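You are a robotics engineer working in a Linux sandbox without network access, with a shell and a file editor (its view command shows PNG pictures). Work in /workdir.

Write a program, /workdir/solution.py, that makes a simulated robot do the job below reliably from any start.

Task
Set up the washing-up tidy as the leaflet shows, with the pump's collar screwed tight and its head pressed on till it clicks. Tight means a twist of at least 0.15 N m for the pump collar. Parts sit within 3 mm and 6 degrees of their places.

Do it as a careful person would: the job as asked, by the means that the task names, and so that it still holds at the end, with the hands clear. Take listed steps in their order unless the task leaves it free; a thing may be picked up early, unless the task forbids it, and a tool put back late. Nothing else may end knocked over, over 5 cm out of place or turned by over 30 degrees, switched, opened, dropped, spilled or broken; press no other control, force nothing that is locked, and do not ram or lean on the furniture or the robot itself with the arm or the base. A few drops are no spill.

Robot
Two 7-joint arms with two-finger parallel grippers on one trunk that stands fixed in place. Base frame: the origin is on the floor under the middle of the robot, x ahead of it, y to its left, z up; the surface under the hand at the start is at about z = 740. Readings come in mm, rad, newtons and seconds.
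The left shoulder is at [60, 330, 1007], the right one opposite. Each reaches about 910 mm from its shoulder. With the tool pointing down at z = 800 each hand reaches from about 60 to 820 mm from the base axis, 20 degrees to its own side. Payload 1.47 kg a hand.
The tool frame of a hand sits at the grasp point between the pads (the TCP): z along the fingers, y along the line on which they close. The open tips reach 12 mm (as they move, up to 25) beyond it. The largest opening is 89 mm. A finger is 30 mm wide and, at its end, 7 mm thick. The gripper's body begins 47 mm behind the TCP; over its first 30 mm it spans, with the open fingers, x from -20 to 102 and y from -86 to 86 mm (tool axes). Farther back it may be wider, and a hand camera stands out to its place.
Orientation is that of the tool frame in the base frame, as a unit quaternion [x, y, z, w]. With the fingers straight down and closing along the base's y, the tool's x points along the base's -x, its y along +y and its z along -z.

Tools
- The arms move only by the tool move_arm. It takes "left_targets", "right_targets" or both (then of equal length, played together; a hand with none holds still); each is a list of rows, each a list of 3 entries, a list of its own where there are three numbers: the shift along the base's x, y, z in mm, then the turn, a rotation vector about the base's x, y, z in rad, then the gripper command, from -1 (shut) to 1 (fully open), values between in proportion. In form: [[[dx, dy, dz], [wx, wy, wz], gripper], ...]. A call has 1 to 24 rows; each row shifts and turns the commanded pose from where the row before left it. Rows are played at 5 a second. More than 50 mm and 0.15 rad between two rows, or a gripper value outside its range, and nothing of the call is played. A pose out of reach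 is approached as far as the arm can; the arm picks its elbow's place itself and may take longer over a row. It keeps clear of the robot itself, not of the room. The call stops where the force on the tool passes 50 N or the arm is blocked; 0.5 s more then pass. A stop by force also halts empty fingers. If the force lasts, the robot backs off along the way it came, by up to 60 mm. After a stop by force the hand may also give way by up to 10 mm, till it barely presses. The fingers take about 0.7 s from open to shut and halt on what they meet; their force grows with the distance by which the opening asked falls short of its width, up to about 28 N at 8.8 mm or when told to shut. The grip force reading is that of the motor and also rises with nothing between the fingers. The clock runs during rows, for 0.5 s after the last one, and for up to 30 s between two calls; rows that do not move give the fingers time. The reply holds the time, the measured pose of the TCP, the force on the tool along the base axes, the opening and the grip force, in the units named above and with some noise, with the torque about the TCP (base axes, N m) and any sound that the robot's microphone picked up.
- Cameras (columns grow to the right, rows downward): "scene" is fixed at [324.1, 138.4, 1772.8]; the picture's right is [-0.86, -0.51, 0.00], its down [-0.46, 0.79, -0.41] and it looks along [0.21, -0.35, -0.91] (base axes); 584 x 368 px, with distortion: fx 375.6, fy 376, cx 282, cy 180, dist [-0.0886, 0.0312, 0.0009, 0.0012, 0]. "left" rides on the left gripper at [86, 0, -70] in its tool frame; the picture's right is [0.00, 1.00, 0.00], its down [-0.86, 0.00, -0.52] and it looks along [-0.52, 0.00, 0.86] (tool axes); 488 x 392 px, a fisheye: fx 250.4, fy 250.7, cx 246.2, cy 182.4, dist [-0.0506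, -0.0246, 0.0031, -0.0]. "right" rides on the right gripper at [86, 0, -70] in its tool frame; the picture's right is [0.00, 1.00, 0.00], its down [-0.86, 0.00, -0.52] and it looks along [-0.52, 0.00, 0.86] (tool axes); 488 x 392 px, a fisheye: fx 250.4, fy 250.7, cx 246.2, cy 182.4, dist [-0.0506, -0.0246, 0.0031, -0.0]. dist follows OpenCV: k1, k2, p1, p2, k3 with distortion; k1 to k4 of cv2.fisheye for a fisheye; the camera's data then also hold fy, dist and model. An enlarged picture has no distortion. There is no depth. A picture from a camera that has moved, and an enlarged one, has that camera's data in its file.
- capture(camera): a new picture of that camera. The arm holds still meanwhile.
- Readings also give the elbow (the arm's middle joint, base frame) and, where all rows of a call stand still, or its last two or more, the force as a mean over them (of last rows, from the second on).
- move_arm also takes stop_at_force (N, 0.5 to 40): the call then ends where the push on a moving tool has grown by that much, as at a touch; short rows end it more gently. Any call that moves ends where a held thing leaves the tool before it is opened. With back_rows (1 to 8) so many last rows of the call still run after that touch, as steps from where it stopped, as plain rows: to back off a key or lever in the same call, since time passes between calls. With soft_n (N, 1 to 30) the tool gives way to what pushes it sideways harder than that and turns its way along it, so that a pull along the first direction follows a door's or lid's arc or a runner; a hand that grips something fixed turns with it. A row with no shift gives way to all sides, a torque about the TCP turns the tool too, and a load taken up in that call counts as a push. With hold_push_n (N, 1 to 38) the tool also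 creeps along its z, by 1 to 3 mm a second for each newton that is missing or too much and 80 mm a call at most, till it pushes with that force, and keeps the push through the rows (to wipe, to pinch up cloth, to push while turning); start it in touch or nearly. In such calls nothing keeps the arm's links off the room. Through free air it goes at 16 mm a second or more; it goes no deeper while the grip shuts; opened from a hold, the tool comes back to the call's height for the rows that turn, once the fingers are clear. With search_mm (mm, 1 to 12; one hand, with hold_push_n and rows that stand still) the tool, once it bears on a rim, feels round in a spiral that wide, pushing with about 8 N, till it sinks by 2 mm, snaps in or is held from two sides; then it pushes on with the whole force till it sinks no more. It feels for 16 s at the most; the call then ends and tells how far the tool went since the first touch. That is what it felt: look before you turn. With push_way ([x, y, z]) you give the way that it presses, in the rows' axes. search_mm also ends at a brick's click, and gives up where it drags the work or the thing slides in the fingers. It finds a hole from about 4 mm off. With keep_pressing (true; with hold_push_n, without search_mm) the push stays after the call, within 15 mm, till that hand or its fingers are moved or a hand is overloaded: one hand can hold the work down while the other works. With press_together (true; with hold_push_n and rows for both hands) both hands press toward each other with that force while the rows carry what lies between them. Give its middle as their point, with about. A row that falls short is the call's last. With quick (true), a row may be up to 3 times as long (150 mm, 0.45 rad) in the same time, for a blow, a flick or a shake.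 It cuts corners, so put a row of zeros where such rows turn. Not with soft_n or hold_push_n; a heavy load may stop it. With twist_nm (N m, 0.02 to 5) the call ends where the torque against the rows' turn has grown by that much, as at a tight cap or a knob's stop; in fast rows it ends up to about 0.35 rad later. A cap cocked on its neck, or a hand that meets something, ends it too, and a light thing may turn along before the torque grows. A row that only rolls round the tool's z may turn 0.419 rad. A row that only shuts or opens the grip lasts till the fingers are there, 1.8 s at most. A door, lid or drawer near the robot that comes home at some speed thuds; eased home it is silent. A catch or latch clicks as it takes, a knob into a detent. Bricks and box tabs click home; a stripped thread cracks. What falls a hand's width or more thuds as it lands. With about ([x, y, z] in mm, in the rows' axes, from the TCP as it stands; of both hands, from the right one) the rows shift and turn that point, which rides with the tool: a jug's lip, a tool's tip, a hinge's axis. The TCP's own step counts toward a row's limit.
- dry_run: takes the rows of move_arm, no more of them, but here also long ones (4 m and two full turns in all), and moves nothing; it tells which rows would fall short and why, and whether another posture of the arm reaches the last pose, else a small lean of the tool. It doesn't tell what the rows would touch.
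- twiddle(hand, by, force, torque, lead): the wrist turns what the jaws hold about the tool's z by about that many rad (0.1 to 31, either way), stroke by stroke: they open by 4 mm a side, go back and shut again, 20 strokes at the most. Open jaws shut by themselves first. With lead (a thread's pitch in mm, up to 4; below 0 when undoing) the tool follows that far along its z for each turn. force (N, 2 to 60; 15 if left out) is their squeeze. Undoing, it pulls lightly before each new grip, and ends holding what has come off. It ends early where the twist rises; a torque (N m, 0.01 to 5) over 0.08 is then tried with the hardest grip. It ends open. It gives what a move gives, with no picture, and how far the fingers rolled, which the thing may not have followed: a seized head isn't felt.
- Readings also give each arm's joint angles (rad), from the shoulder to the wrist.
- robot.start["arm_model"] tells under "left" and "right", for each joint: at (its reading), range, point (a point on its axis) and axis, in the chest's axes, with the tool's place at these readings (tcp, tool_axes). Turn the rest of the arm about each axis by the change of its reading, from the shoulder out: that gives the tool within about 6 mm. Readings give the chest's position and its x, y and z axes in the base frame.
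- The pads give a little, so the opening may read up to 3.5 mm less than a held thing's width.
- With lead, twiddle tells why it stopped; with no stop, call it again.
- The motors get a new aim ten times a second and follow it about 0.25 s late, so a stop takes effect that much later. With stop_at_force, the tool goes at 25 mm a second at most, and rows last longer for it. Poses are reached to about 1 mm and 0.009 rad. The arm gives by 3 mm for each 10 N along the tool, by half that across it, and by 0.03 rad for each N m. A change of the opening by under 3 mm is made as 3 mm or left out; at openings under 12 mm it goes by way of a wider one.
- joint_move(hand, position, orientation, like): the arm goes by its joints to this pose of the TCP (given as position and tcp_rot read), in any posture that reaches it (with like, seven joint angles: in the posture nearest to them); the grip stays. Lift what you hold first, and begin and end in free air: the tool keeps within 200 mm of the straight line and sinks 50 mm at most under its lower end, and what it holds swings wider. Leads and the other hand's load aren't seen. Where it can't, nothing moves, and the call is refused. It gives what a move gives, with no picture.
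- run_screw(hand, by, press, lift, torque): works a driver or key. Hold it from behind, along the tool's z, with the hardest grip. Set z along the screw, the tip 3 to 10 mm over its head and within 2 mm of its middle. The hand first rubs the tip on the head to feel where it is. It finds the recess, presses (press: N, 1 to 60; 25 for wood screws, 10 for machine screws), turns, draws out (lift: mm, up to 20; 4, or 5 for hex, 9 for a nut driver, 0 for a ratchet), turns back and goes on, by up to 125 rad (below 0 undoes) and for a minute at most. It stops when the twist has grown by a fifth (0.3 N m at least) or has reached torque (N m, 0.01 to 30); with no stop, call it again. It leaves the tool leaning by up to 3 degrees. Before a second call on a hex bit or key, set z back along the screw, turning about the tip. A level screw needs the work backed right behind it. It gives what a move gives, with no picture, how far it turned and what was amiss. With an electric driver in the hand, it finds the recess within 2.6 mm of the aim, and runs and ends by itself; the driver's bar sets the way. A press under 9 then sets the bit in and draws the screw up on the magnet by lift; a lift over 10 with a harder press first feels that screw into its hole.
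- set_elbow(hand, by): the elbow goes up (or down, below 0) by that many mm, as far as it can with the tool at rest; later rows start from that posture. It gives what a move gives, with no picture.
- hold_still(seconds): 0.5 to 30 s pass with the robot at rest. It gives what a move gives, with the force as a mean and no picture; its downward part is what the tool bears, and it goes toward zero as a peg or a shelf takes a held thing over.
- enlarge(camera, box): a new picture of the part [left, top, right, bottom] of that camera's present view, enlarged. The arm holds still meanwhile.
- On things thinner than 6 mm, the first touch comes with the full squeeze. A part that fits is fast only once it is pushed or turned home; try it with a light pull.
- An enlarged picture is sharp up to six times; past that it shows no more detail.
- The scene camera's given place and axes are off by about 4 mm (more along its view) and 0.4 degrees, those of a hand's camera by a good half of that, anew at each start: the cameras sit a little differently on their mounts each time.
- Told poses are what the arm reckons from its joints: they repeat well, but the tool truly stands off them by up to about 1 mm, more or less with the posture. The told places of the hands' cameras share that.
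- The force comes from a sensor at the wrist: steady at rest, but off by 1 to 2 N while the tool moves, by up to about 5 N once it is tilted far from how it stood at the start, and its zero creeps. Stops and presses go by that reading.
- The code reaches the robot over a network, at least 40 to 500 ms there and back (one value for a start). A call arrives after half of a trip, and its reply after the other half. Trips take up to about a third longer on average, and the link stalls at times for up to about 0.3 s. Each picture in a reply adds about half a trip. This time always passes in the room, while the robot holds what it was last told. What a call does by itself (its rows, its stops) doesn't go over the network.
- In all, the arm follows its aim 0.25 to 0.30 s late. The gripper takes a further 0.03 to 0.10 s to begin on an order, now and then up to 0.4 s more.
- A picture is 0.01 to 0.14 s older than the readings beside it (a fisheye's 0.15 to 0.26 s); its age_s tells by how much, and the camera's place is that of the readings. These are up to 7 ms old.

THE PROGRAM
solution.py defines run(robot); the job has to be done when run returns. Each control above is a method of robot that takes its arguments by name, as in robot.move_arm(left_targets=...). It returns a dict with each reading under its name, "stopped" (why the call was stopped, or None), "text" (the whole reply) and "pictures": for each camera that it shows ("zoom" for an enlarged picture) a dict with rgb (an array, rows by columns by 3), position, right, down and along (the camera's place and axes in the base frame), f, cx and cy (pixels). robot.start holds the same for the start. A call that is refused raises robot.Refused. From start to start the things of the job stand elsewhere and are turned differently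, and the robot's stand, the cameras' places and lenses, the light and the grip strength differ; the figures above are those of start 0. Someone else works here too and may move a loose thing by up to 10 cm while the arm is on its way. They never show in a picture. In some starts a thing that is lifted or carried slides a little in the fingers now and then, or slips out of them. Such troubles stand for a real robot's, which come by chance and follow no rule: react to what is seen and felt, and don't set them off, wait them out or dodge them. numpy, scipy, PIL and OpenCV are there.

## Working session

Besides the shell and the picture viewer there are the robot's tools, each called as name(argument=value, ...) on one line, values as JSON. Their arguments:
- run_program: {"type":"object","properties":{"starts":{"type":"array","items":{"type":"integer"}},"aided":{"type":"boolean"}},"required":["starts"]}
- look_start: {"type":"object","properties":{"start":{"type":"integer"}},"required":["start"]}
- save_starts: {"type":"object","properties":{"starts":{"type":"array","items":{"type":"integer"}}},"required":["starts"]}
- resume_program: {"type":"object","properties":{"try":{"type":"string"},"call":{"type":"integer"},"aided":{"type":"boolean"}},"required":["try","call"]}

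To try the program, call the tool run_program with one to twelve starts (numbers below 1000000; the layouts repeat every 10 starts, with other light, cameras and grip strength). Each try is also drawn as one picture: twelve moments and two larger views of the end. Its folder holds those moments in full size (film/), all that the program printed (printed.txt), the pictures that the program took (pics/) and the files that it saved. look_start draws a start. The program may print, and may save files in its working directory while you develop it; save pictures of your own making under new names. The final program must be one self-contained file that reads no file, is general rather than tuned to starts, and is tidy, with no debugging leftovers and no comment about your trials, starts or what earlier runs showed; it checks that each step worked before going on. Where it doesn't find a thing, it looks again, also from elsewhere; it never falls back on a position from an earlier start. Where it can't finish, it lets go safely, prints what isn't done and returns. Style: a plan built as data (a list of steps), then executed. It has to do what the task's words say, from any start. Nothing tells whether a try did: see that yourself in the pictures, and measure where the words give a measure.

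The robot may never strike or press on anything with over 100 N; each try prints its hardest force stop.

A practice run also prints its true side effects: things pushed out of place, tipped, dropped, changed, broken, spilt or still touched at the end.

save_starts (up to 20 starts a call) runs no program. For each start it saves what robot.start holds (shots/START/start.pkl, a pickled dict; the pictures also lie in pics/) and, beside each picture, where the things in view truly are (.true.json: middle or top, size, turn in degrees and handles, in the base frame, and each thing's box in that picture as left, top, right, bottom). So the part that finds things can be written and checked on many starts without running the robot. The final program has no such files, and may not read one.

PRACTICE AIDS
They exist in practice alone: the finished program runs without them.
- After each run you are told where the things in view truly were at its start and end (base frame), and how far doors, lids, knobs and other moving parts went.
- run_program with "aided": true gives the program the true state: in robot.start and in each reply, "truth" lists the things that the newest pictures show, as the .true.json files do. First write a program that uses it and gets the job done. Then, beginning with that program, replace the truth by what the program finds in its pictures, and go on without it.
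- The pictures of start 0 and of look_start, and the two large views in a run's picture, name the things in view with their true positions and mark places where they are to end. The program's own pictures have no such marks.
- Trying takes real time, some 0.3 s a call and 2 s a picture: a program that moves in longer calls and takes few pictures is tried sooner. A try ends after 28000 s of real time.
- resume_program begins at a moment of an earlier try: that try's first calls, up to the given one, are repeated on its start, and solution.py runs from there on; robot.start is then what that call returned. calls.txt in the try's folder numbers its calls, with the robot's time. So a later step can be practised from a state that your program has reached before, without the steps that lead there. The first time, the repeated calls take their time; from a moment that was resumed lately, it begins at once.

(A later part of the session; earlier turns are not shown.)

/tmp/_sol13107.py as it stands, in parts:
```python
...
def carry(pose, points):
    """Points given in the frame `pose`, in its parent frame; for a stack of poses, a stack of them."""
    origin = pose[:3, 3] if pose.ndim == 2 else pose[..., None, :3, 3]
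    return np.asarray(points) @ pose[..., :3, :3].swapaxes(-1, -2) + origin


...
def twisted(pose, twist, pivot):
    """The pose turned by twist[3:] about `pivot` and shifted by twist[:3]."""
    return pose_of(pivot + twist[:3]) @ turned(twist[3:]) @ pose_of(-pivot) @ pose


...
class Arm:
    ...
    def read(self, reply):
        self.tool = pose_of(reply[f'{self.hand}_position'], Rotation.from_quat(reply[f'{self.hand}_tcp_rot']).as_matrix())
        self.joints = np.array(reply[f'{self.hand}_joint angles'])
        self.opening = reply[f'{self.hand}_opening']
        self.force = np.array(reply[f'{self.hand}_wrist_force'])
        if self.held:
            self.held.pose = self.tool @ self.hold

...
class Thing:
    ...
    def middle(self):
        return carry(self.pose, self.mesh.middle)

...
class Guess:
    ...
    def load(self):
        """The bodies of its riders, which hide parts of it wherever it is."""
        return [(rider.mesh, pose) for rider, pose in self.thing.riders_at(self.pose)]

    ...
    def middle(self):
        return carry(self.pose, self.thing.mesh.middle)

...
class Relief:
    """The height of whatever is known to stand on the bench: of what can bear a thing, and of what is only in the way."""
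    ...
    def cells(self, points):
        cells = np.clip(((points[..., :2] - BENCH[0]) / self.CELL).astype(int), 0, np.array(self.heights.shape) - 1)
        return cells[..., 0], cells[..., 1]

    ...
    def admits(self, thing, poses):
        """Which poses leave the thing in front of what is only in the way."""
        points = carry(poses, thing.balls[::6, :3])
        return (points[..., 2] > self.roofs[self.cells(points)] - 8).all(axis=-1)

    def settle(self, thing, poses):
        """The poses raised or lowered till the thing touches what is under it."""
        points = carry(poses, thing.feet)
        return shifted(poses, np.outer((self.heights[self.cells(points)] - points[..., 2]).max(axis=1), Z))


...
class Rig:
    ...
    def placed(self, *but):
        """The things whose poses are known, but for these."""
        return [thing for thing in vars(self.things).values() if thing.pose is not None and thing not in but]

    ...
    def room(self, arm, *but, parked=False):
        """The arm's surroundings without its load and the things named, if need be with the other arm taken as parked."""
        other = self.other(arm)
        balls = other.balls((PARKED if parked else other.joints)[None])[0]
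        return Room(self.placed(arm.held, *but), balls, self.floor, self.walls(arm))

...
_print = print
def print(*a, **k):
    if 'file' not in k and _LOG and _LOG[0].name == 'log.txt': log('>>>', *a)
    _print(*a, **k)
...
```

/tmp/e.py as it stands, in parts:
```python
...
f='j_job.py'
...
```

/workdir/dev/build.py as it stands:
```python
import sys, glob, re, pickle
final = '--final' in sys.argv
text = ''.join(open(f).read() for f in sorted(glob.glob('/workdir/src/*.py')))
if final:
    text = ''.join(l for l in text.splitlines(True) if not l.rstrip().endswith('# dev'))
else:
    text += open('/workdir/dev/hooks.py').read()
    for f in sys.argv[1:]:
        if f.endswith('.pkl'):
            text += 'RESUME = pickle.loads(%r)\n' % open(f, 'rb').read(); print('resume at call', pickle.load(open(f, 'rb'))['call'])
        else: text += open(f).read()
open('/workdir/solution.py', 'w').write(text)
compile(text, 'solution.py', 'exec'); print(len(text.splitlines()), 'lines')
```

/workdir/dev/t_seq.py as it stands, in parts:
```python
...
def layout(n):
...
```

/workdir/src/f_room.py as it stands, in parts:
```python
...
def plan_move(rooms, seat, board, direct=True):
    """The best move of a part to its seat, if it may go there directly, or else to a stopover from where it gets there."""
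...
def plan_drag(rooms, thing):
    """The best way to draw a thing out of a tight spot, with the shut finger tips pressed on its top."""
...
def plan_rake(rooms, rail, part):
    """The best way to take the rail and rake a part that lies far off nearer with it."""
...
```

```bash
cd /workdir; cut -c1-190 runs/057_start145/log.txt | head -40; sed -i 's/^print(\[l for l in/print([l[:80] for l in/' dev/lint.py; tail -3 dev/lint.py
```

```text
start
STEP 7 press the pump head on till it clicks call 314 t 652.4 cpu 1
  move pump head left cost 12.9 w 24 flaw 0.7 seat | tilt 45 az -37 cam -37 -> tilt 45 az -120 cam -120 at [611.  -9. 905.] up [0. 0. 1.]
   [0] BAD pump head mid [877.1 -21.3 750.8] tilt 0.0 yaw -15.0 score 0.09 C 0.04 [0.1  0.08] share [1. 1.] moved 1.6 {t0 s0.09 C0.04 g-52 c0.41 | t52 s0.29 C0.07 g7 c0.63 | t100 s0.25 C0.15
>>> press the pump head on till it clicks: the pump head is not where it was
  seek pump head [([810.0, 28.0, 752.0], 0.52), ([788.0, 30.0, 769.0], 0.36), ([794.0, 33.0, 769.0], 0.35)]
   [1] pump head mid [809.3  27.9 751.5] tilt 0.1 yaw 0.0 score 0.79 C 0.71 [0.83 0.78] share [1. 1.] moved -1.0 {t0 s0.78 C0.70 g228 c0.97 | t0 s0.78 C0.70 g228 c0.97 | t174 s0.44 C0.26 g94
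  move pump head left cost 5.0 w 24 flaw 0.7 seat | tilt 23 az -15 cam -15 -> tilt 22 az -105 cam -105 at [611.  -9. 905.] up [0. 0. 1.]
   [2] pump head mid [808.8  27.8 751.8] tilt 0.0 yaw 0.1 score 0.81 C 0.78 [0.85 0.8 ] share [0.9 1. ] moved 0.5 {t0 s0.81 C0.77 g233 c0.95 | t0 s0.81 C0.77 g233 c0.95 | t0 s0.66 C0.59 g121
   gripped 23.7 of 23.5 off [-0.3 -0.1  0.3] force [0.2 1.6 0.6]
   [3] pump head mid [808.9  27.  778.1] tilt 0.1 yaw 0.3 score 0.85 C 0.80 [0.87 0.86] share [0.62 0.88] moved 1.7 
  move pump head left cost 2.2 w 24 flaw 0.7 seat | tilt 23 az -15 cam -15 -> tilt 23 az -106 cam -106 at [611.  -9. 905.] up [0. 0. 1.]
   [4] pump head mid [612.1 -25.3 933.9] tilt 0.3 yaw -90.5 score 0.79 C 0.78 [0.82 0.8 ] share [0.75 0.9 ] moved 1.9 
   [5] pump barrel mid [611.2  -8.2 844.4] tilt 0.0 yaw 104.0 score 0.62 C 0.28 [0.72 0.57] share [0.26 0.16] moved 1.9 
   miss [ -1.   -0.3 -19.1  -0.2   0.2   0.1]
   ! call 363 t 740 move_arm 6 stopped in row 4 (left hand): the force on the tool changed by as much as was asked; the commanded pose now lies on the row's line, as far along as th  
   bears at [-0.2 -0.   7.5  0.2 -0.2 -0.1] force [-0.1  1.4  2.2]
   push [ 0.2  0.2 -0.2] [-0.8  0.4  3.1] 0
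   push [ 0.3  0.2 -1.2] [-0.4  0.6  5.3] 0
   push [ 0.1  0.  -2.4] [-1.5  1.2  7.4] 0
   push [ 0.6 -0.2 -3. ] [-1.8  1.4 10. ] 0
   push [ 0.4 -0.3 -3.9] [-1.4  1.4 12.7] 0
   ! call 369 t 748 move_arm   HEARD  snap
   push [ 0.5 -0.3 -8.3] [-0.5  0.7 10.6] 1
   ease [-0.3  0.1 -8.1] [ 1.6 -0.9  3.7]
   ease [-0.2  0.  -8. ] [ 1.3 -0.4  1.6]
   [6] pump head mid [611.5 -25.9 914.4] tilt 0.3 yaw -90.6 score 0.86 C 0.81 [0.84 0.9 ] share [1. 1.] moved 0.9 
   seated miss [-0.5  0.3  0.4 -0.2  0.2  0.2] True askew [0. 0. 0.]
STEP 8 point the spout at the cradle call 376 t 755.3 cpu 18
STEP 9 stand the cloth rail in its holes call 376 t 755.3 cpu 18
  move cloth rail right cost 1.6 w 6 flaw 0.0 seat | tilt 15 az 1 cam 90 -> tilt 15 az -0 cam 90 at [ 648. -126.  759.] up [0. 0. 1.]
   [7] cloth rail mid [ 756.1 -102.5  824. ] tilt 1.7 yaw -91.6 score 0.64 C 0.70 [0.72 0.57] share [0.72 0.7 ] moved 3.1 {t2 s0.63 C0.72 g319 c0.73 | t2 s0.64 C0.72 g325 c0.73 | t14 s0.44 C
   gripped 6.0 of 6.0 off [ 0.4 -0.2 -0.4] force [ 0.5 -0.4  0.6]
   [8] cloth rail mid [ 753.4 -100.1  880.9] tilt 1.0 yaw -92.3 score 0.70 C 0.74 [0.76 0.67] share [0.82 0.64] moved 3.8 
  move cloth rail right cost 1.0 w 6 flaw 0.0 seat | tilt 17 az -4 cam 88 -> tilt 16 az -2 cam 90 at [ 648. -126.  759.] up [0. 0. 1.]
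   [9] cloth rail mid [ 648.4 -125.9  850.7] tilt 0.8 yaw -89.9 score 0.70 C 0.61 [0.77 0.63] share [0.83 0.65] moved 1.2 
   [10] tray mid [611.7 -89.7 762.4] tilt 0.1 yaw -91.0 score 0.66 C 0.27 [0.79 0.66] share [0.15 0.43] moved 1.5 
   miss [  0.4  -0.  -22.1  -0.5  -0.6  -1.1]
   bears at [-0.   0.1  0.6  0.2 -0.4 -0.3] force [ 0.1 -0.1  1.5]
   [11] cloth rail mid [ 647.6 -125.   829.2] tilt 0.3 yaw -90.9 score 0.79 C 0.72 [0.86 0.75] share [0.81 0.82] moved 1.0 
            if stored & top: print('shadows', f.name, stored & top)
print('longest line', max(map(len, src.splitlines())), 'over 140:', sum(len(l) > 140 for l in src.splitlines()))
print(re.findall(r'.*\b(?:dev|debug|trial|TODO|open\(|pickle|start \d|run \d)\b.*', src))
```

View /workdir/runs/057_start145/film.png

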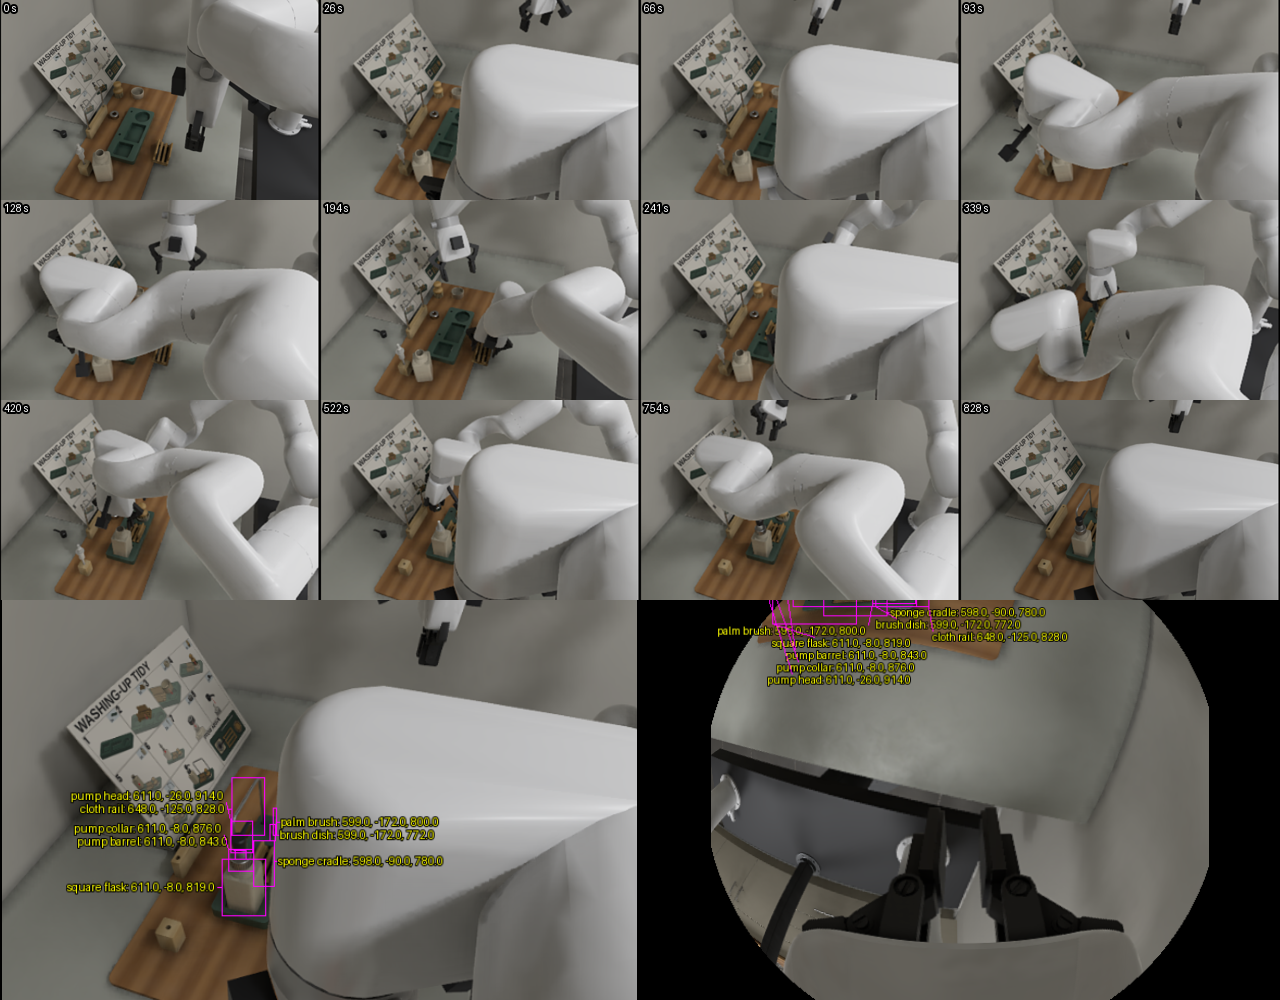

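```bash
cd /workdir; sed -i 's/^print(re.findall(\(.*\), src))$/print([l[:100] for l in re.findall(\1, src)][:8])/' dev/lint.py; tail -1 dev/lint.py; sed -n 312,345p runs/056_start145/calls.txt | cut -c1-110
```

```text
print([l[:100] for l in re.findall(r'.*\b(?:dev|debug|trial|TODO|open\(|pickle|start \d|run \d)\b.*', src)][:8])
312 650.4 s enlarge
313 650.8 s enlarge
314 658.6 s move_arm
315 661.6 s joint_move
316 663.8 s joint_move
317 665.8 s joint_move
318 667.4 s hold_still
319 667.6 s enlarge
320 668.1 s enlarge
321 674.1 s move_arm
322 676.5 s joint_move
323 679.0 s joint_move
324 680.9 s joint_move
325 684.4 s joint_move
326 685.6 s hold_still
327 685.9 s enlarge
328 689.0 s joint_move
329 690.3 s hold_still
330 690.6 s enlarge
331 698.4 s joint_move
332 699.7 s hold_still
333 700.0 s enlarge
334 700.4 s enlarge
335 709.9 s move_arm
336 713.0 s joint_move
337 716.1 s joint_move
338 717.3 s joint_move
339 720.5 s joint_move
340 721.8 s hold_still
341 722.1 s enlarge
342 722.5 s enlarge
343 725.6 s move_arm
344 727.4 s move_arm
345 728.6 s move_arm
```

resume_program(try="056_start145", call=334)

```text
start 145: the program ran to its end; ended at 1111 s after 214 calls; force stops 0; side effects: none; picture: runs/058_start145/film.png
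truly, at the start (base frame, mm): sponge cradle middle [481.0, -45.0, 767.0], turned -85.0 degrees; brush dish middle [666.0, -305.0, 763.0], turned -90.0 degrees; palm brush middle [745.0, -281.0, 786.0], turned -127.0 degrees; square flask middle [638.0, 88.0, 810.0], turned 23.0 degrees; pump barrel middle [701.0, 95.0, 823.0], turned -90.0 degrees; cloth rail middle [754.0, -100.0, 823.0], turned -90.0 degrees; pump collar middle [711.0, -160.0, 759.0], turned -88.0 degrees; pump head middle [876.0, -21.0, 751.0], turned -7.0 degrees; tidy tray middle [611.0, -90.0, 762.0], turned -90.0 degrees
truly, at the end (base frame, mm): sponge cradle middle [598.0, -90.0, 780.0], turned -90.0 degrees; brush dish middle [599.0, -172.0, 772.0], turned -15.0 degrees; palm brush middle [600.0, -172.0, 800.0], turned 122.0 degrees; square flask middle [612.0, -8.0, 819.0], turned 91.0 degrees; pump barrel middle [611.0, -8.0, 843.0], turned -114.0 degrees; cloth rail middle [648.0, -125.0, 828.0], turned -91.0 degrees; pump collar middle [612.0, -8.0, 876.0], turned -139.0 degrees; pump head middle [612.0, -26.0, 914.0], turned -90.0 degrees
press the pump head on till it clicks: the pump head is not where it was
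The washing-up tidy is set up.
```

```bash
cd /workdir; cut -c1-190 runs/058_start145/log.txt | head -48; cat dev/sheet.py; ls runs/058_start145/pics | wc -l
```

```text
start
STEP 7 press the pump head on till it clicks call 314 t 702.0 cpu 1
  move pump head left cost 12.9 w 24 flaw 0.7 seat | tilt 45 az -37 cam -37 -> tilt 45 az -120 cam -120 at [611.  -9. 905.] up [0. 0. 1.]
   [0] BAD pump head mid [870.4 -18.8 751. ] tilt 0.0 yaw -10.8 score 0.09 C 0.08 [0.09 0.1 ] share [1. 1.] moved 6.4 {t0 s0.09 C0.08 g-58 c0.50 | t0 s0.40 C0.34 g73 c0.73 | t90 s0.21 C0.12 
>>> press the pump head on till it clicks: the pump head is not where it was
  seek pump head [([956.0, -8.0, 754.0], 0.55), ([957.0, -8.0, 752.0], 0.45), ([954.0, -9.0, 751.0], 0.38)]
   [1] pump head mid [956.8  -7.3 752.5] tilt 0.0 yaw -10.1 score 0.85 C 0.86 [0.88 0.85] share [1. 1.] moved -1.0 {t0 s0.85 C0.81 g226 c0.92 | t0 s0.85 C0.81 g226 c0.92 | t0 s0.86 C0.85 g22
  rake right 9.5 [[-0.43, 0.43, 0.79], [0.71, 0.71, 0.0], [-0.56, 0.56, -0.61], [70.48, -10.48, 106.37]] [-99.59  83.56   0.  ]
   [2] cloth rail mid [ 754.1 -100.3  823.8] tilt 0.3 yaw -90.4 score 0.60 C 0.44 [0.65 0.57] share [0.78 0.8 ] moved 0.4 {t0 s0.61 C0.47 g335 c0.74 | t0 s0.60 C0.47 g333 c0.74}
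   gripped 5.6 of 6.0 off [ 0.1 -0.6  0.3] force [-0.1 -0.2  0.9]
   [3] cloth rail mid [753.9 -98.9 878.1] tilt 0.6 yaw -90.4 score 0.63 C 0.56 [0.64 0.65] share [0.93 0.95] moved 0.8 
   [4] cloth rail mid [924.8 -25.5 825.1] tilt 90.2 yaw 139.9 score 0.49 C 0.31 [0.51 0.49] share [0.78 0.95] moved 1.0 
   [5] cloth rail mid [754.4 -99.4 888.1] tilt 0.5 yaw -90.7 score 0.70 C 0.61 [0.71 0.71] share [0.91 0.95] moved 0.9 
   bears at [-0.1  0.4  0.4 -0.3 -0.3  0. ] force [ 0.  -0.2  1.4]
  seek pump head [([884.0, 64.0, 751.0], 0.6), ([886.0, 63.0, 750.0], 0.38), ([874.0, 64.0, 767.0], 0.32)]
   [6] pump head mid [884.8  65.4 751.9] tilt 0.1 yaw 38.6 score 0.83 C 0.78 [0.85 0.82] share [1. 1.] moved -1.0 {t0 s0.83 C0.78 g243 c0.98 | t0 s0.83 C0.78 g243 c0.98 | t0 s0.83 C0.78 g243
  move pump head left cost 11.2 w 24 flaw 0.7 set down | tilt 38 az -6 cam -6 -> tilt 38 az -135 cam -135 at [567. 159. 753.] up [0. 0. 1.]
   [7] pump head mid [884.3  65.  751.9] tilt 0.1 yaw 38.8 score 0.84 C 0.76 [0.82 0.89] share [0.85 1.  ] moved 0.6 {t0 s0.83 C0.76 g229 c0.97 | t0 s0.83 C0.76 g229 c0.97 | t0 s0.71 C0.60 g
   gripped 23.7 of 23.5 off [-0.2  0.7  0.1] force [0.5 2.3 0.6]
   [8] pump head mid [884.3  64.4 777.5] tilt 1.1 yaw 38.8 score 0.85 C 0.74 [0.92 0.85] share [0.31 0.84] moved 1.3 
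  move pump head left cost 7.9 w 24 flaw 0.7 set down | tilt 38 az -6 cam -6 -> tilt 37 az -134 cam -136 at [567. 159. 753.] up [0. 0. 1.]
   bears at [ 0.3 -0.3 -1.4  0.4  0.3 -0. ] force [0.5 0.4 1.2]
  move pump head left cost 0.0 w 24 flaw 0.0 seat | tilt 1 az 130 cam 105 -> tilt 0 az 0 cam 105 at [611.  -9. 905.] up [0. 0. 1.]
   [9] pump head mid [568.7 139.9 761.5] tilt 0.1 yaw -90.4 score 0.80 C 0.72 [0.82 0.8 ] share [1. 1.] moved 2.4 {t0 s0.80 C0.71 g220 c0.73 | t0 s0.80 C0.71 g220 c0.73 | t180 s0.44 C0.26 g8
   gripped 23.2 of 23.5 off [-0.7  0.2 -0.2] force [0.8 0.8 0.4]
   [10] pump head mid [568.5 139.7 788.1] tilt 0.1 yaw -90.3 score 0.81 C 0.76 [0.8  0.85] share [0.66 0.77] moved 0.9 
  move pump head left cost 0.0 w 24 flaw 0.0 seat | tilt 0 az 97 cam 105 -> tilt 0 az 80 cam 105 at [611.  -9. 905.] up [0. 0. 1.]
   [11] pump head mid [610.8 -27.  934.8] tilt 0.2 yaw -90.3 score 0.80 C 0.76 [0.8  0.83] share [0.62 0.74] moved 0.2 
   [12] pump barrel mid [611.8  -8.8 845.3] tilt 0.0 yaw 103.2 score 0.72 C 0.30 [0.81 0.72] share [0.23 0.26] moved 1.1 
   miss [  0.9   0.8 -19.1  -0.2   0.1  -0.1]
   bears at [ 0.7 -0.2  5.3 -0.  -0.1  0.1] force [0.  1.1 1.3]
   push [-0.2  0.1  0. ] [-0.5  0.2  3.2] 0
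   push [0.1 0.2 0.1] [-1.2 -0.1  6.4] 0
   push [ 0.4  0.1 -0.7] [-1.8  0.7 10. ] 0
   push [ 0.3  0.1 -1.2] [-2.6  1.  12.4] 0
   push [ 0.7 -0.1 -1.6] [-3.1  1.6 14.9] 0
   ! call 459 t 993 move_arm   HEARD  snap
   push [ 0.2 -0.4 -6.1] [-2.7  1.7 14.5] 1
   ease [-0.3 -0.2 -6.1] [ 1.2 -1.1  3.9]
   ease [-0.9  0.  -5.7] [ 1.3 -1.3  2.2]
   [13] pump head mid [611.9 -26.3 915.3] tilt 0.8 yaw -90.1 score 0.85 C 0.80 [0.91 0.83] share [0.91 1.  ] moved 0.5 
   seated miss [-0.1 -0.1  0.3 -0.7 -0.4 -0.3] True askew [0. 0. 0.]
STEP 8 point the spout at the cradle call 466 t 1000.8 cpu 49
STEP 9 stand the cloth rail in its holes call 466 t 1000.8 cpu 49
  move cloth rail right cost 1.6 w 6 flaw 0.0 seat | tilt 15 az -0 cam 90 -> tilt 15 az -0 cam 90 at [ 648. -126.  759.] up [0. 0. 1.]
   [14] cloth rail mid [ 756.9 -103.6  820.3] tilt 1.4 yaw -91.3 score 0.66 C 0.63 [0.76 0.58] share [0.72 0.7 ] moved 5.8 {t1 s0.67 C0.63 g350 c0.74 | t1 s0.67 C0.63 g350 c0.74}
   changed [ 2.77 -3.58 -3.58 -0.01 -0.02 -0.02]
  move cloth rail right cost 1.1 w 6 flaw 0.0 seat | tilt 16 az -3 cam 89 -> tilt 15 az -0 cam 90 at [ 648. -126.  759.] up [0. 0. 1.]
import sys, json, numpy as np
from PIL import Image, ImageDraw
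run, ns = sys.argv[1], list(map(int, sys.argv[2:]))
W = 4; S = 330
im = Image.new('RGB', (W*S, -(-len(ns)//W)*S))
for i, n in enumerate(ns):
    a = Image.open(f'{run}/pics/{n:03d}_zoom.png').convert('RGB').resize((S, S))
    j = json.load(open(f'{run}/pics/{n:03d}_zoom.json'))
    up = -np.array([j['right'][2], j['down'][2]])
    k = int(round(np.arctan2(up[0], up[1])/(np.pi/2))) % 4
    a = Image.fromarray(np.ascontiguousarray(np.rot90(np.clip(np.array(a)*1.3, 0, 255).astype('u1'), -k)))
    ImageDraw.Draw(a).text((4, 4), str(n), fill=(255, 255, 0))
    im.paste(a, ((i % W)*S, (i//W)*S))
im.save('/tmp/f.png')
94
```

```bash
cd /workdir; cut -c1-190 runs/058_start145/log.txt | sed -n '49,70p'; python3 - <<'EOF'
from PIL import Image
ims=[Image.open('/workdir/runs/058_start145/fits/%03d.jpg'%k).resize((660,330)) for k in (2,3,4,5,14,15)]
im=Image.new('RGB',(1320,990))
for i,a in enumerate(ims): im.paste(a,((i%2)*660,(i//2)*330))
im.save('/tmp/f.png')
EOF
```

```text
   [15] cloth rail mid [ 756.2 -102.8  822.1] tilt 0.9 yaw -91.2 score 0.63 C 0.67 [0.76 0.52] share [0.72 0.69] moved 2.1 {t2 s0.57 C0.53 g272 c0.75 | t1 s0.61 C0.62 g316 c0.77 | t57 s0.28 
   gripped 6.0 of 6.0 off [ 0.8 -0.7 -0.1] force [-1.1 -1.1  0.8]
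   [16] cloth rail mid [753.7 -99.2 879.5] tilt 0.3 yaw -91.5 score 0.71 C 0.58 [0.76 0.67] share [0.9  0.64] moved 4.1 
  move cloth rail right cost 1.0 w 6 flaw 0.0 seat | tilt 16 az -1 cam 89 -> tilt 16 az -1 cam 90 at [ 648. -126.  759.] up [0. 0. 1.]
   [17] cloth rail mid [ 648.6 -126.3  852.6] tilt 0.2 yaw -90.5 score 0.66 C 0.60 [0.68 0.66] share [0.79 0.6 ] moved 0.6 
   [18] tray mid [611.9 -89.7 762. ] tilt 0.1 yaw -90.9 score 0.70 C 0.41 [0.79 0.71] share [0.17 0.46] moved 1.7 
   miss [ -0.1   1.  -24.3  -0.   -0.2  -0.4]
   bears at [-0.1 -0.1  0.4  0.2 -0.3  0.5] force [0.2 0.2 1.5]
   [19] cloth rail mid [ 651.3 -124.3  829.4] tilt 2.3 yaw -90.4 score 0.75 C 0.75 [0.82 0.71] share [0.9  0.87] moved 2.8 
   [20] tray mid [611.7 -89.1 762.8] tilt 0.2 yaw -90.3 score 0.59 C 0.34 [0.55 0.66] share [0.32 0.45] moved 1.0 
   seated miss [-0.1 -0.2 -0.4 -0.2 -2.3  0.1] True askew [-0.  -2.3  0. ]
STEP 10 set the cloth rail upright call 503 t 1067.6 cpu 62
   [21] cloth rail mid [ 650.9 -125.5  829.2] tilt 2.2 yaw -90.6 score 0.76 C 0.71 [0.77 0.77] share [0.86 0.94] moved 1.3 
   [22] tray mid [611.2 -89.8 762.8] tilt 0.1 yaw -90.6 score 0.64 C 0.16 [0.78 0.61] share [0.21 0.35] moved 0.9 
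   seated miss [-0.4  0.3 -0.2  0.1 -2.2 -0. ] True askew [-0.  -2.4  0. ]
   gripped 6.0 of 6.0 off [ 0.3  0.6 -0.4] force [-0.2  0.   1.2]
   [23] cloth rail mid [ 648.1 -125.7  829. ] tilt 0.6 yaw -90.9 score 0.75 C 0.71 [0.77 0.75] share [0.86 0.96] moved 0.3 
   [24] tray mid [611.4 -89.8 762.6] tilt 0.1 yaw -90.7 score 0.66 C 0.28 [0.75 0.67] share [0.22 0.4 ] moved 0.3 
   seated miss [-0.8  0.5 -0.2  0.1  0.6  0.2] True askew [0. 0. 0.]
STEP 11 check that all still sits call 520 t 1094.0 cpu 66
   [25] cloth rail mid [ 649.  -125.7  828.3] tilt 0.4 yaw -91.4 score 0.70 C 0.62 [0.72 0.7 ] share [0.87 0.92] moved 1.2 
   [26] pump head mid [612.9 -25.7 914.1] tilt 0.6 yaw -90.5 score 0.81 C 0.73 [0.85 0.8 ] share [0.83 1.  ] moved 1.8 
```

View /tmp/f.png

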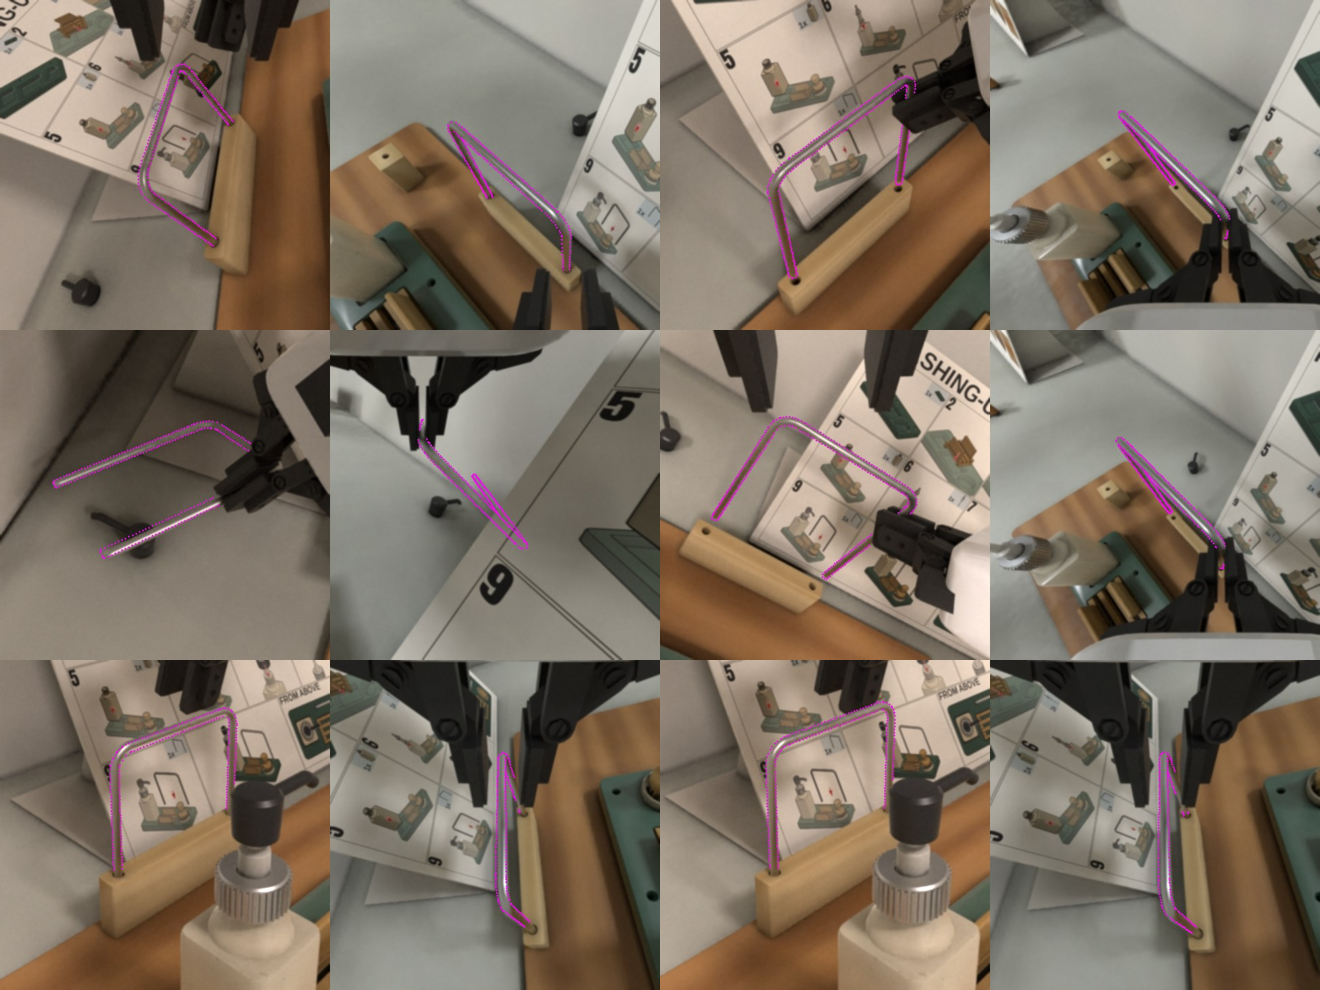

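```bash
cd /workdir; sed -n 292,312p runs/036_start105/calls.txt | cut -c1-60 | tr '\n' ';'; python3 dev/build.py runs/036_start105/state7.pkl; python3 -c "
import pickle; s=pickle.load(open('/workdir/runs/036_start105/state7.pkl','rb')); print(s.keys(), {k:(None if p is None else p[:3,3].round().tolist()) for k,p in s['poses'].items()}, s['riders'])"
```

```text
292 601.5 s enlarge;293 601.8 s enlarge;294 608.1 s move_arm;295 610.2 s joint_move;296 611.5 s joint_move;297 615.0 s joint_move;298 616.2 s hold_still;299 616.5 s enlarge;300 616.8 s enlarge;301 622.7 s move_arm;302 625.4 s joint_move;303 628.5 s joint_move;304 632.2 s joint_move;305 633.4 s hold_still;306 633.6 s enlarge;307 635.6 s joint_move;308 636.8 s hold_still;309 637.1 s enlarge;310 642.9 s joint_move;311 646.2 s joint_move;312 647.4 s hold_still;resume at call 293
2411 lines
dict_keys(['poses', 'lasts', 'riders', 'mounts', 'whites', 'orders', 'joints', 'call', 'step', 'start', 'lens']) {'tray': [610.0, -90.0, 751.0], 'board': [635.0, -90.0, 740.0], 'leaflet': [801.0, -298.0, 742.0], 'cradle': [597.0, -90.0, 760.0], 'dish': [597.0, -172.0, 760.0], 'brush': [597.0, -172.0, 766.0], 'flask': [609.0, -8.0, 760.0], 'barrel': [611.0, -7.0, 775.0], 'collar': [611.0, -7.0, 868.0], 'head': [858.0, -19.0, 741.0], 'rail': [753.0, -99.0, 755.0]} {'tray': ['sponge cradle', 'brush dish', 'flask'], 'board': [], 'leaflet': [], 'cradle': [], 'dish': ['palm brush'], 'brush': [], 'flask': ['pump barrel'], 'barrel': ['pump collar'], 'collar': [], 'head': [], 'rail': []}
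```

resume_program(try="036_start105", call=309)

```text
start 105: the program ran to its end; ended at 986 s after 196 calls; force stops 0; side effects: none; picture: runs/059_start105/film.png
truly, at the start (base frame, mm): sponge cradle middle [481.0, -45.0, 767.0], turned -85.0 degrees; brush dish middle [666.0, -305.0, 763.0], turned -90.0 degrees; palm brush middle [745.0, -281.0, 786.0], turned -127.0 degrees; square flask middle [638.0, 88.0, 810.0], turned 23.0 degrees; pump barrel middle [701.0, 95.0, 823.0], turned -90.0 degrees; cloth rail middle [754.0, -100.0, 823.0], turned -90.0 degrees; pump collar middle [711.0, -160.0, 759.0], turned -88.0 degrees; pump head middle [876.0, -21.0, 751.0], turned -7.0 degrees; tidy tray middle [611.0, -90.0, 762.0], turned -90.0 degrees; tidy parts board middle [636.0, -90.0, 767.0], turned -90.0 degrees
truly, at the end (base frame, mm): sponge cradle middle [599.0, -89.0, 780.0], turned -91.0 degrees; brush dish middle [599.0, -171.0, 772.0], turned 177.0 degrees; palm brush middle [599.0, -171.0, 800.0], turned -174.0 degrees; square flask middle [612.0, -8.0, 819.0], turned -89.0 degrees; pump barrel middle [612.0, -7.0, 843.0], turned -15.0 degrees; cloth rail middle [648.0, -125.0, 828.0], turned -90.0 degrees; pump collar middle [612.0, -8.0, 876.0], turned 177.0 degrees; pump head middle [612.0, -25.0, 914.0], turned -90.0 degrees
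press the pump head on till it clicks: the pump head is not where it was
The washing-up tidy is set up.
```

```bash
cd /workdir; cut -c1-170 runs/059_start105/log.txt | head -24
```

```text
start
STEP 7 press the pump head on till it clicks call 294 t 638.6 cpu 1
  move pump head left cost 12.9 w 24 flaw 0.7 seat | tilt 45 az -37 cam -37 -> tilt 45 az -120 cam -120 at [611.  -7. 904.] up [0. 0. 1.]
   [0] BAD pump head mid [871.4 -21.5 751. ] tilt 0.0 yaw -11.7 score 0.09 C 0.09 [0.09 0.09] share [1. 1.] moved 3.7 {t0 s0.09 C0.09 g-62 c0.56 | t0 s0.38 C0.32 g54 c0.8
>>> press the pump head on till it clicks: the pump head is not where it was
  seek pump head [([935.0, -46.0, 752.0], 0.57), ([920.0, -41.0, 769.0], 0.39), ([922.0, -40.0, 770.0], 0.37)]
   [1] pump head mid [935.4 -46.  751. ] tilt 0.0 yaw -18.5 score 0.79 C 0.73 [0.79 0.81] share [1. 1.] moved -1.0 {t0 s0.79 C0.75 g204 c0.90 | t0 s0.79 C0.75 g204 c0.90 
  rake right 9.3 [[0.48, -0.13, -0.87], [-0.26, -0.97, 0.0], [-0.84, 0.22, -0.5], [75.63, -4.19, 104.34]] [-99.59  83.56   0.  ]
   [2] cloth rail mid [752.8 -98.9 824. ] tilt 0.5 yaw -90.0 score 0.68 C 0.65 [0.65 0.74] share [0.78 0.57] moved 0.2 {t1 s0.69 C0.66 g378 c0.89 | t1 s0.68 C0.66 g375 c0
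   gripped 5.7 of 6.0 off [0.3 0.9 1.3] force [1.8 0.8 1.4]
   [3] cloth rail mid [752.1 -99.2 879.4] tilt 0.5 yaw -89.9 score 0.65 C 0.46 [0.6  0.73] share [0.93 0.63] moved 1.1 
   [4] cloth rail mid [934.4 -47.  838.6] tilt 92.6 yaw 143.9 score 0.83 C 0.34 [0.82 0.87] share [0.77 0.66] moved 4.4 
   [5] cloth rail mid [757.2 -93.2 889.6] tilt 2.4 yaw -92.8 score 0.70 C 0.61 [0.71 0.72] share [0.95 0.63] moved 7.0 
   bears at [ 1.  -0.3  0.3 -0.1 -0.   0.1] force [0.2 0.8 2.2]
  seek pump head [([862.0, 20.0, 751.0], 0.55), ([852.0, 10.0, 770.0], 0.32), ([848.0, 11.0, 769.0], 0.31)]
   [6] pump head mid [862.3  20.6 751.7] tilt 0.0 yaw 39.0 score 0.81 C 0.80 [0.86 0.78] share [1. 1.] moved -1.0 {t0 s0.81 C0.82 g214 c0.97 | t0 s0.81 C0.82 g214 c0.97 |
  move pump head left cost 21.3 w 7 flaw 8.0 set down | tilt 45 az -40 cam 44 -> tilt 45 az -124 cam -40 at [553. 153. 753.] up [0. 0. 1.]
   [7] pump head mid [862.1  20.9 751.6] tilt 0.0 yaw 38.8 score 0.79 C 0.74 [0.81 0.81] share [1.   0.78] moved 0.3 {t0 s0.80 C0.74 g189 c0.98 | t0 s0.80 C0.74 g189 c0.9
   gripped 7.3 of 6.6 off [-0.3 -0.5  0.5] force [-0.7 -0.4  0.8]
   [8] pump head mid [863.   21.  776.6] tilt 0.7 yaw 36.2 score 0.81 C 0.69 [0.87 0.76] share [0.65 0.23] moved 0.8 
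  move pump head left cost 8.6 w 7 flaw 8.0 set down | tilt 45 az -40 cam 44 -> tilt 45 az -122 cam -37 at [553. 153. 753.] up [0. 0. 1.]
   bears at [ 0.7 -0.1 -2.   0.1  0.   0. ] force [-0.8  0.   1. ]
  move pump head left cost 0.0 w 24 flaw 0.0 seat | tilt 0 az 98 cam 105 -> tilt 0 az 0 cam 60 at [611.  -7. 904.] up [0. 0. 1.]
   [9] pump head mid [566.5 139.6 761.3] tilt 0.0 yaw -44.8 score 0.74 C 0.56 [0.76 0.76] share [0.96 0.9 ] moved 1.2 {t0 s0.74 C0.57 g186 c0.66 | t0 s0.74 C0.57 g186 c0.
```

```bash
cd /workdir; export OMP_NUM_THREADS=1 OPENBLAS_NUM_THREADS=1; rm -rf old/src_rake; cp -r src old/src_rake; python3 dev/build.py
cat > dev/t_moved.py <<'EOF'
exec(open('/workdir/dev/t_seq.py').read())
RNG=np.random.default_rng(int(sys.argv[1])); N=int(sys.argv[2])
def moved(rig,t,home):
    others=[o for o in rig.placed(t)]; relief=Relief(others); tree=cKDTree(np.vstack([carry(o.pose,o.skin) for o in others]))
    for _ in range(300):
        a=RNG.uniform(0,6.3); d=RNG.uniform(50,100)*np.array([np.cos(a),np.sin(a),0])
        p=twisted(home,np.hstack([d,0,0,RNG.normal(0,0.2)]),carry(home,t.mesh.middle)); p=relief.settle(t,p[None])[0]
        pts=carry(p,t.skin[::3]); floor=relief.heights[relief.cells(pts)]; low=pts[:,2].min()
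        if low<751.5 and floor.min()>low-2 and relief.admits(t,p) and tree.query(pts[pts[:,2]>low+4])[0].min()>4: return p
for n in map(int,sys.argv[3:]):
    rig=layout(n); th=rig.things
    for k in ('cradle','dish','brush','flask','barrel','collar','head'):
        seat=getattr(rig.seats,k); t=seat.part; home=t.pose; res=[]
        for i in range(N if k!='barrel' else 0):
            p=moved(rig,t,home)
            if p is None: break
            t.pose=p; rooms={a:rig.room(a,t,parked=True) for a in rig.arms}
            m=plan_move(rooms,seat,th.board); r=None
            if m.kind is None:
                r='drag' if plan_drag(rooms,t).kind else None
                if not r:
                    r='rake' if plan_rake({a:rig.room(a,t,th.rail,parked=True) for a in rig.arms},th.rail,t).kind else None
                if not r:
                    r='norail' if plan_move({a:rig.room(a,t,th.rail,parked=True) for a in rig.arms},seat,th.board).kind else 'STUCK'
            elif m.cost>25: r='cost%.0f'%m.cost
            if r: res.append((r,t.middle[:2].round().astype(int).tolist()))
        if res: _print(n,k,carry(home,t.mesh.middle)[:2].round(),res,flush=True)
        t.pose=seat.pose
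    _print('done',n,flush=True)
EOF
(nice -n 19 python3 dev/t_moved.py 1 14 5 0 1 2 3 4 6 7 8 9 > /tmp/moved.txt 2>&1 &); sleep 1
```

```text
2410 lines
```

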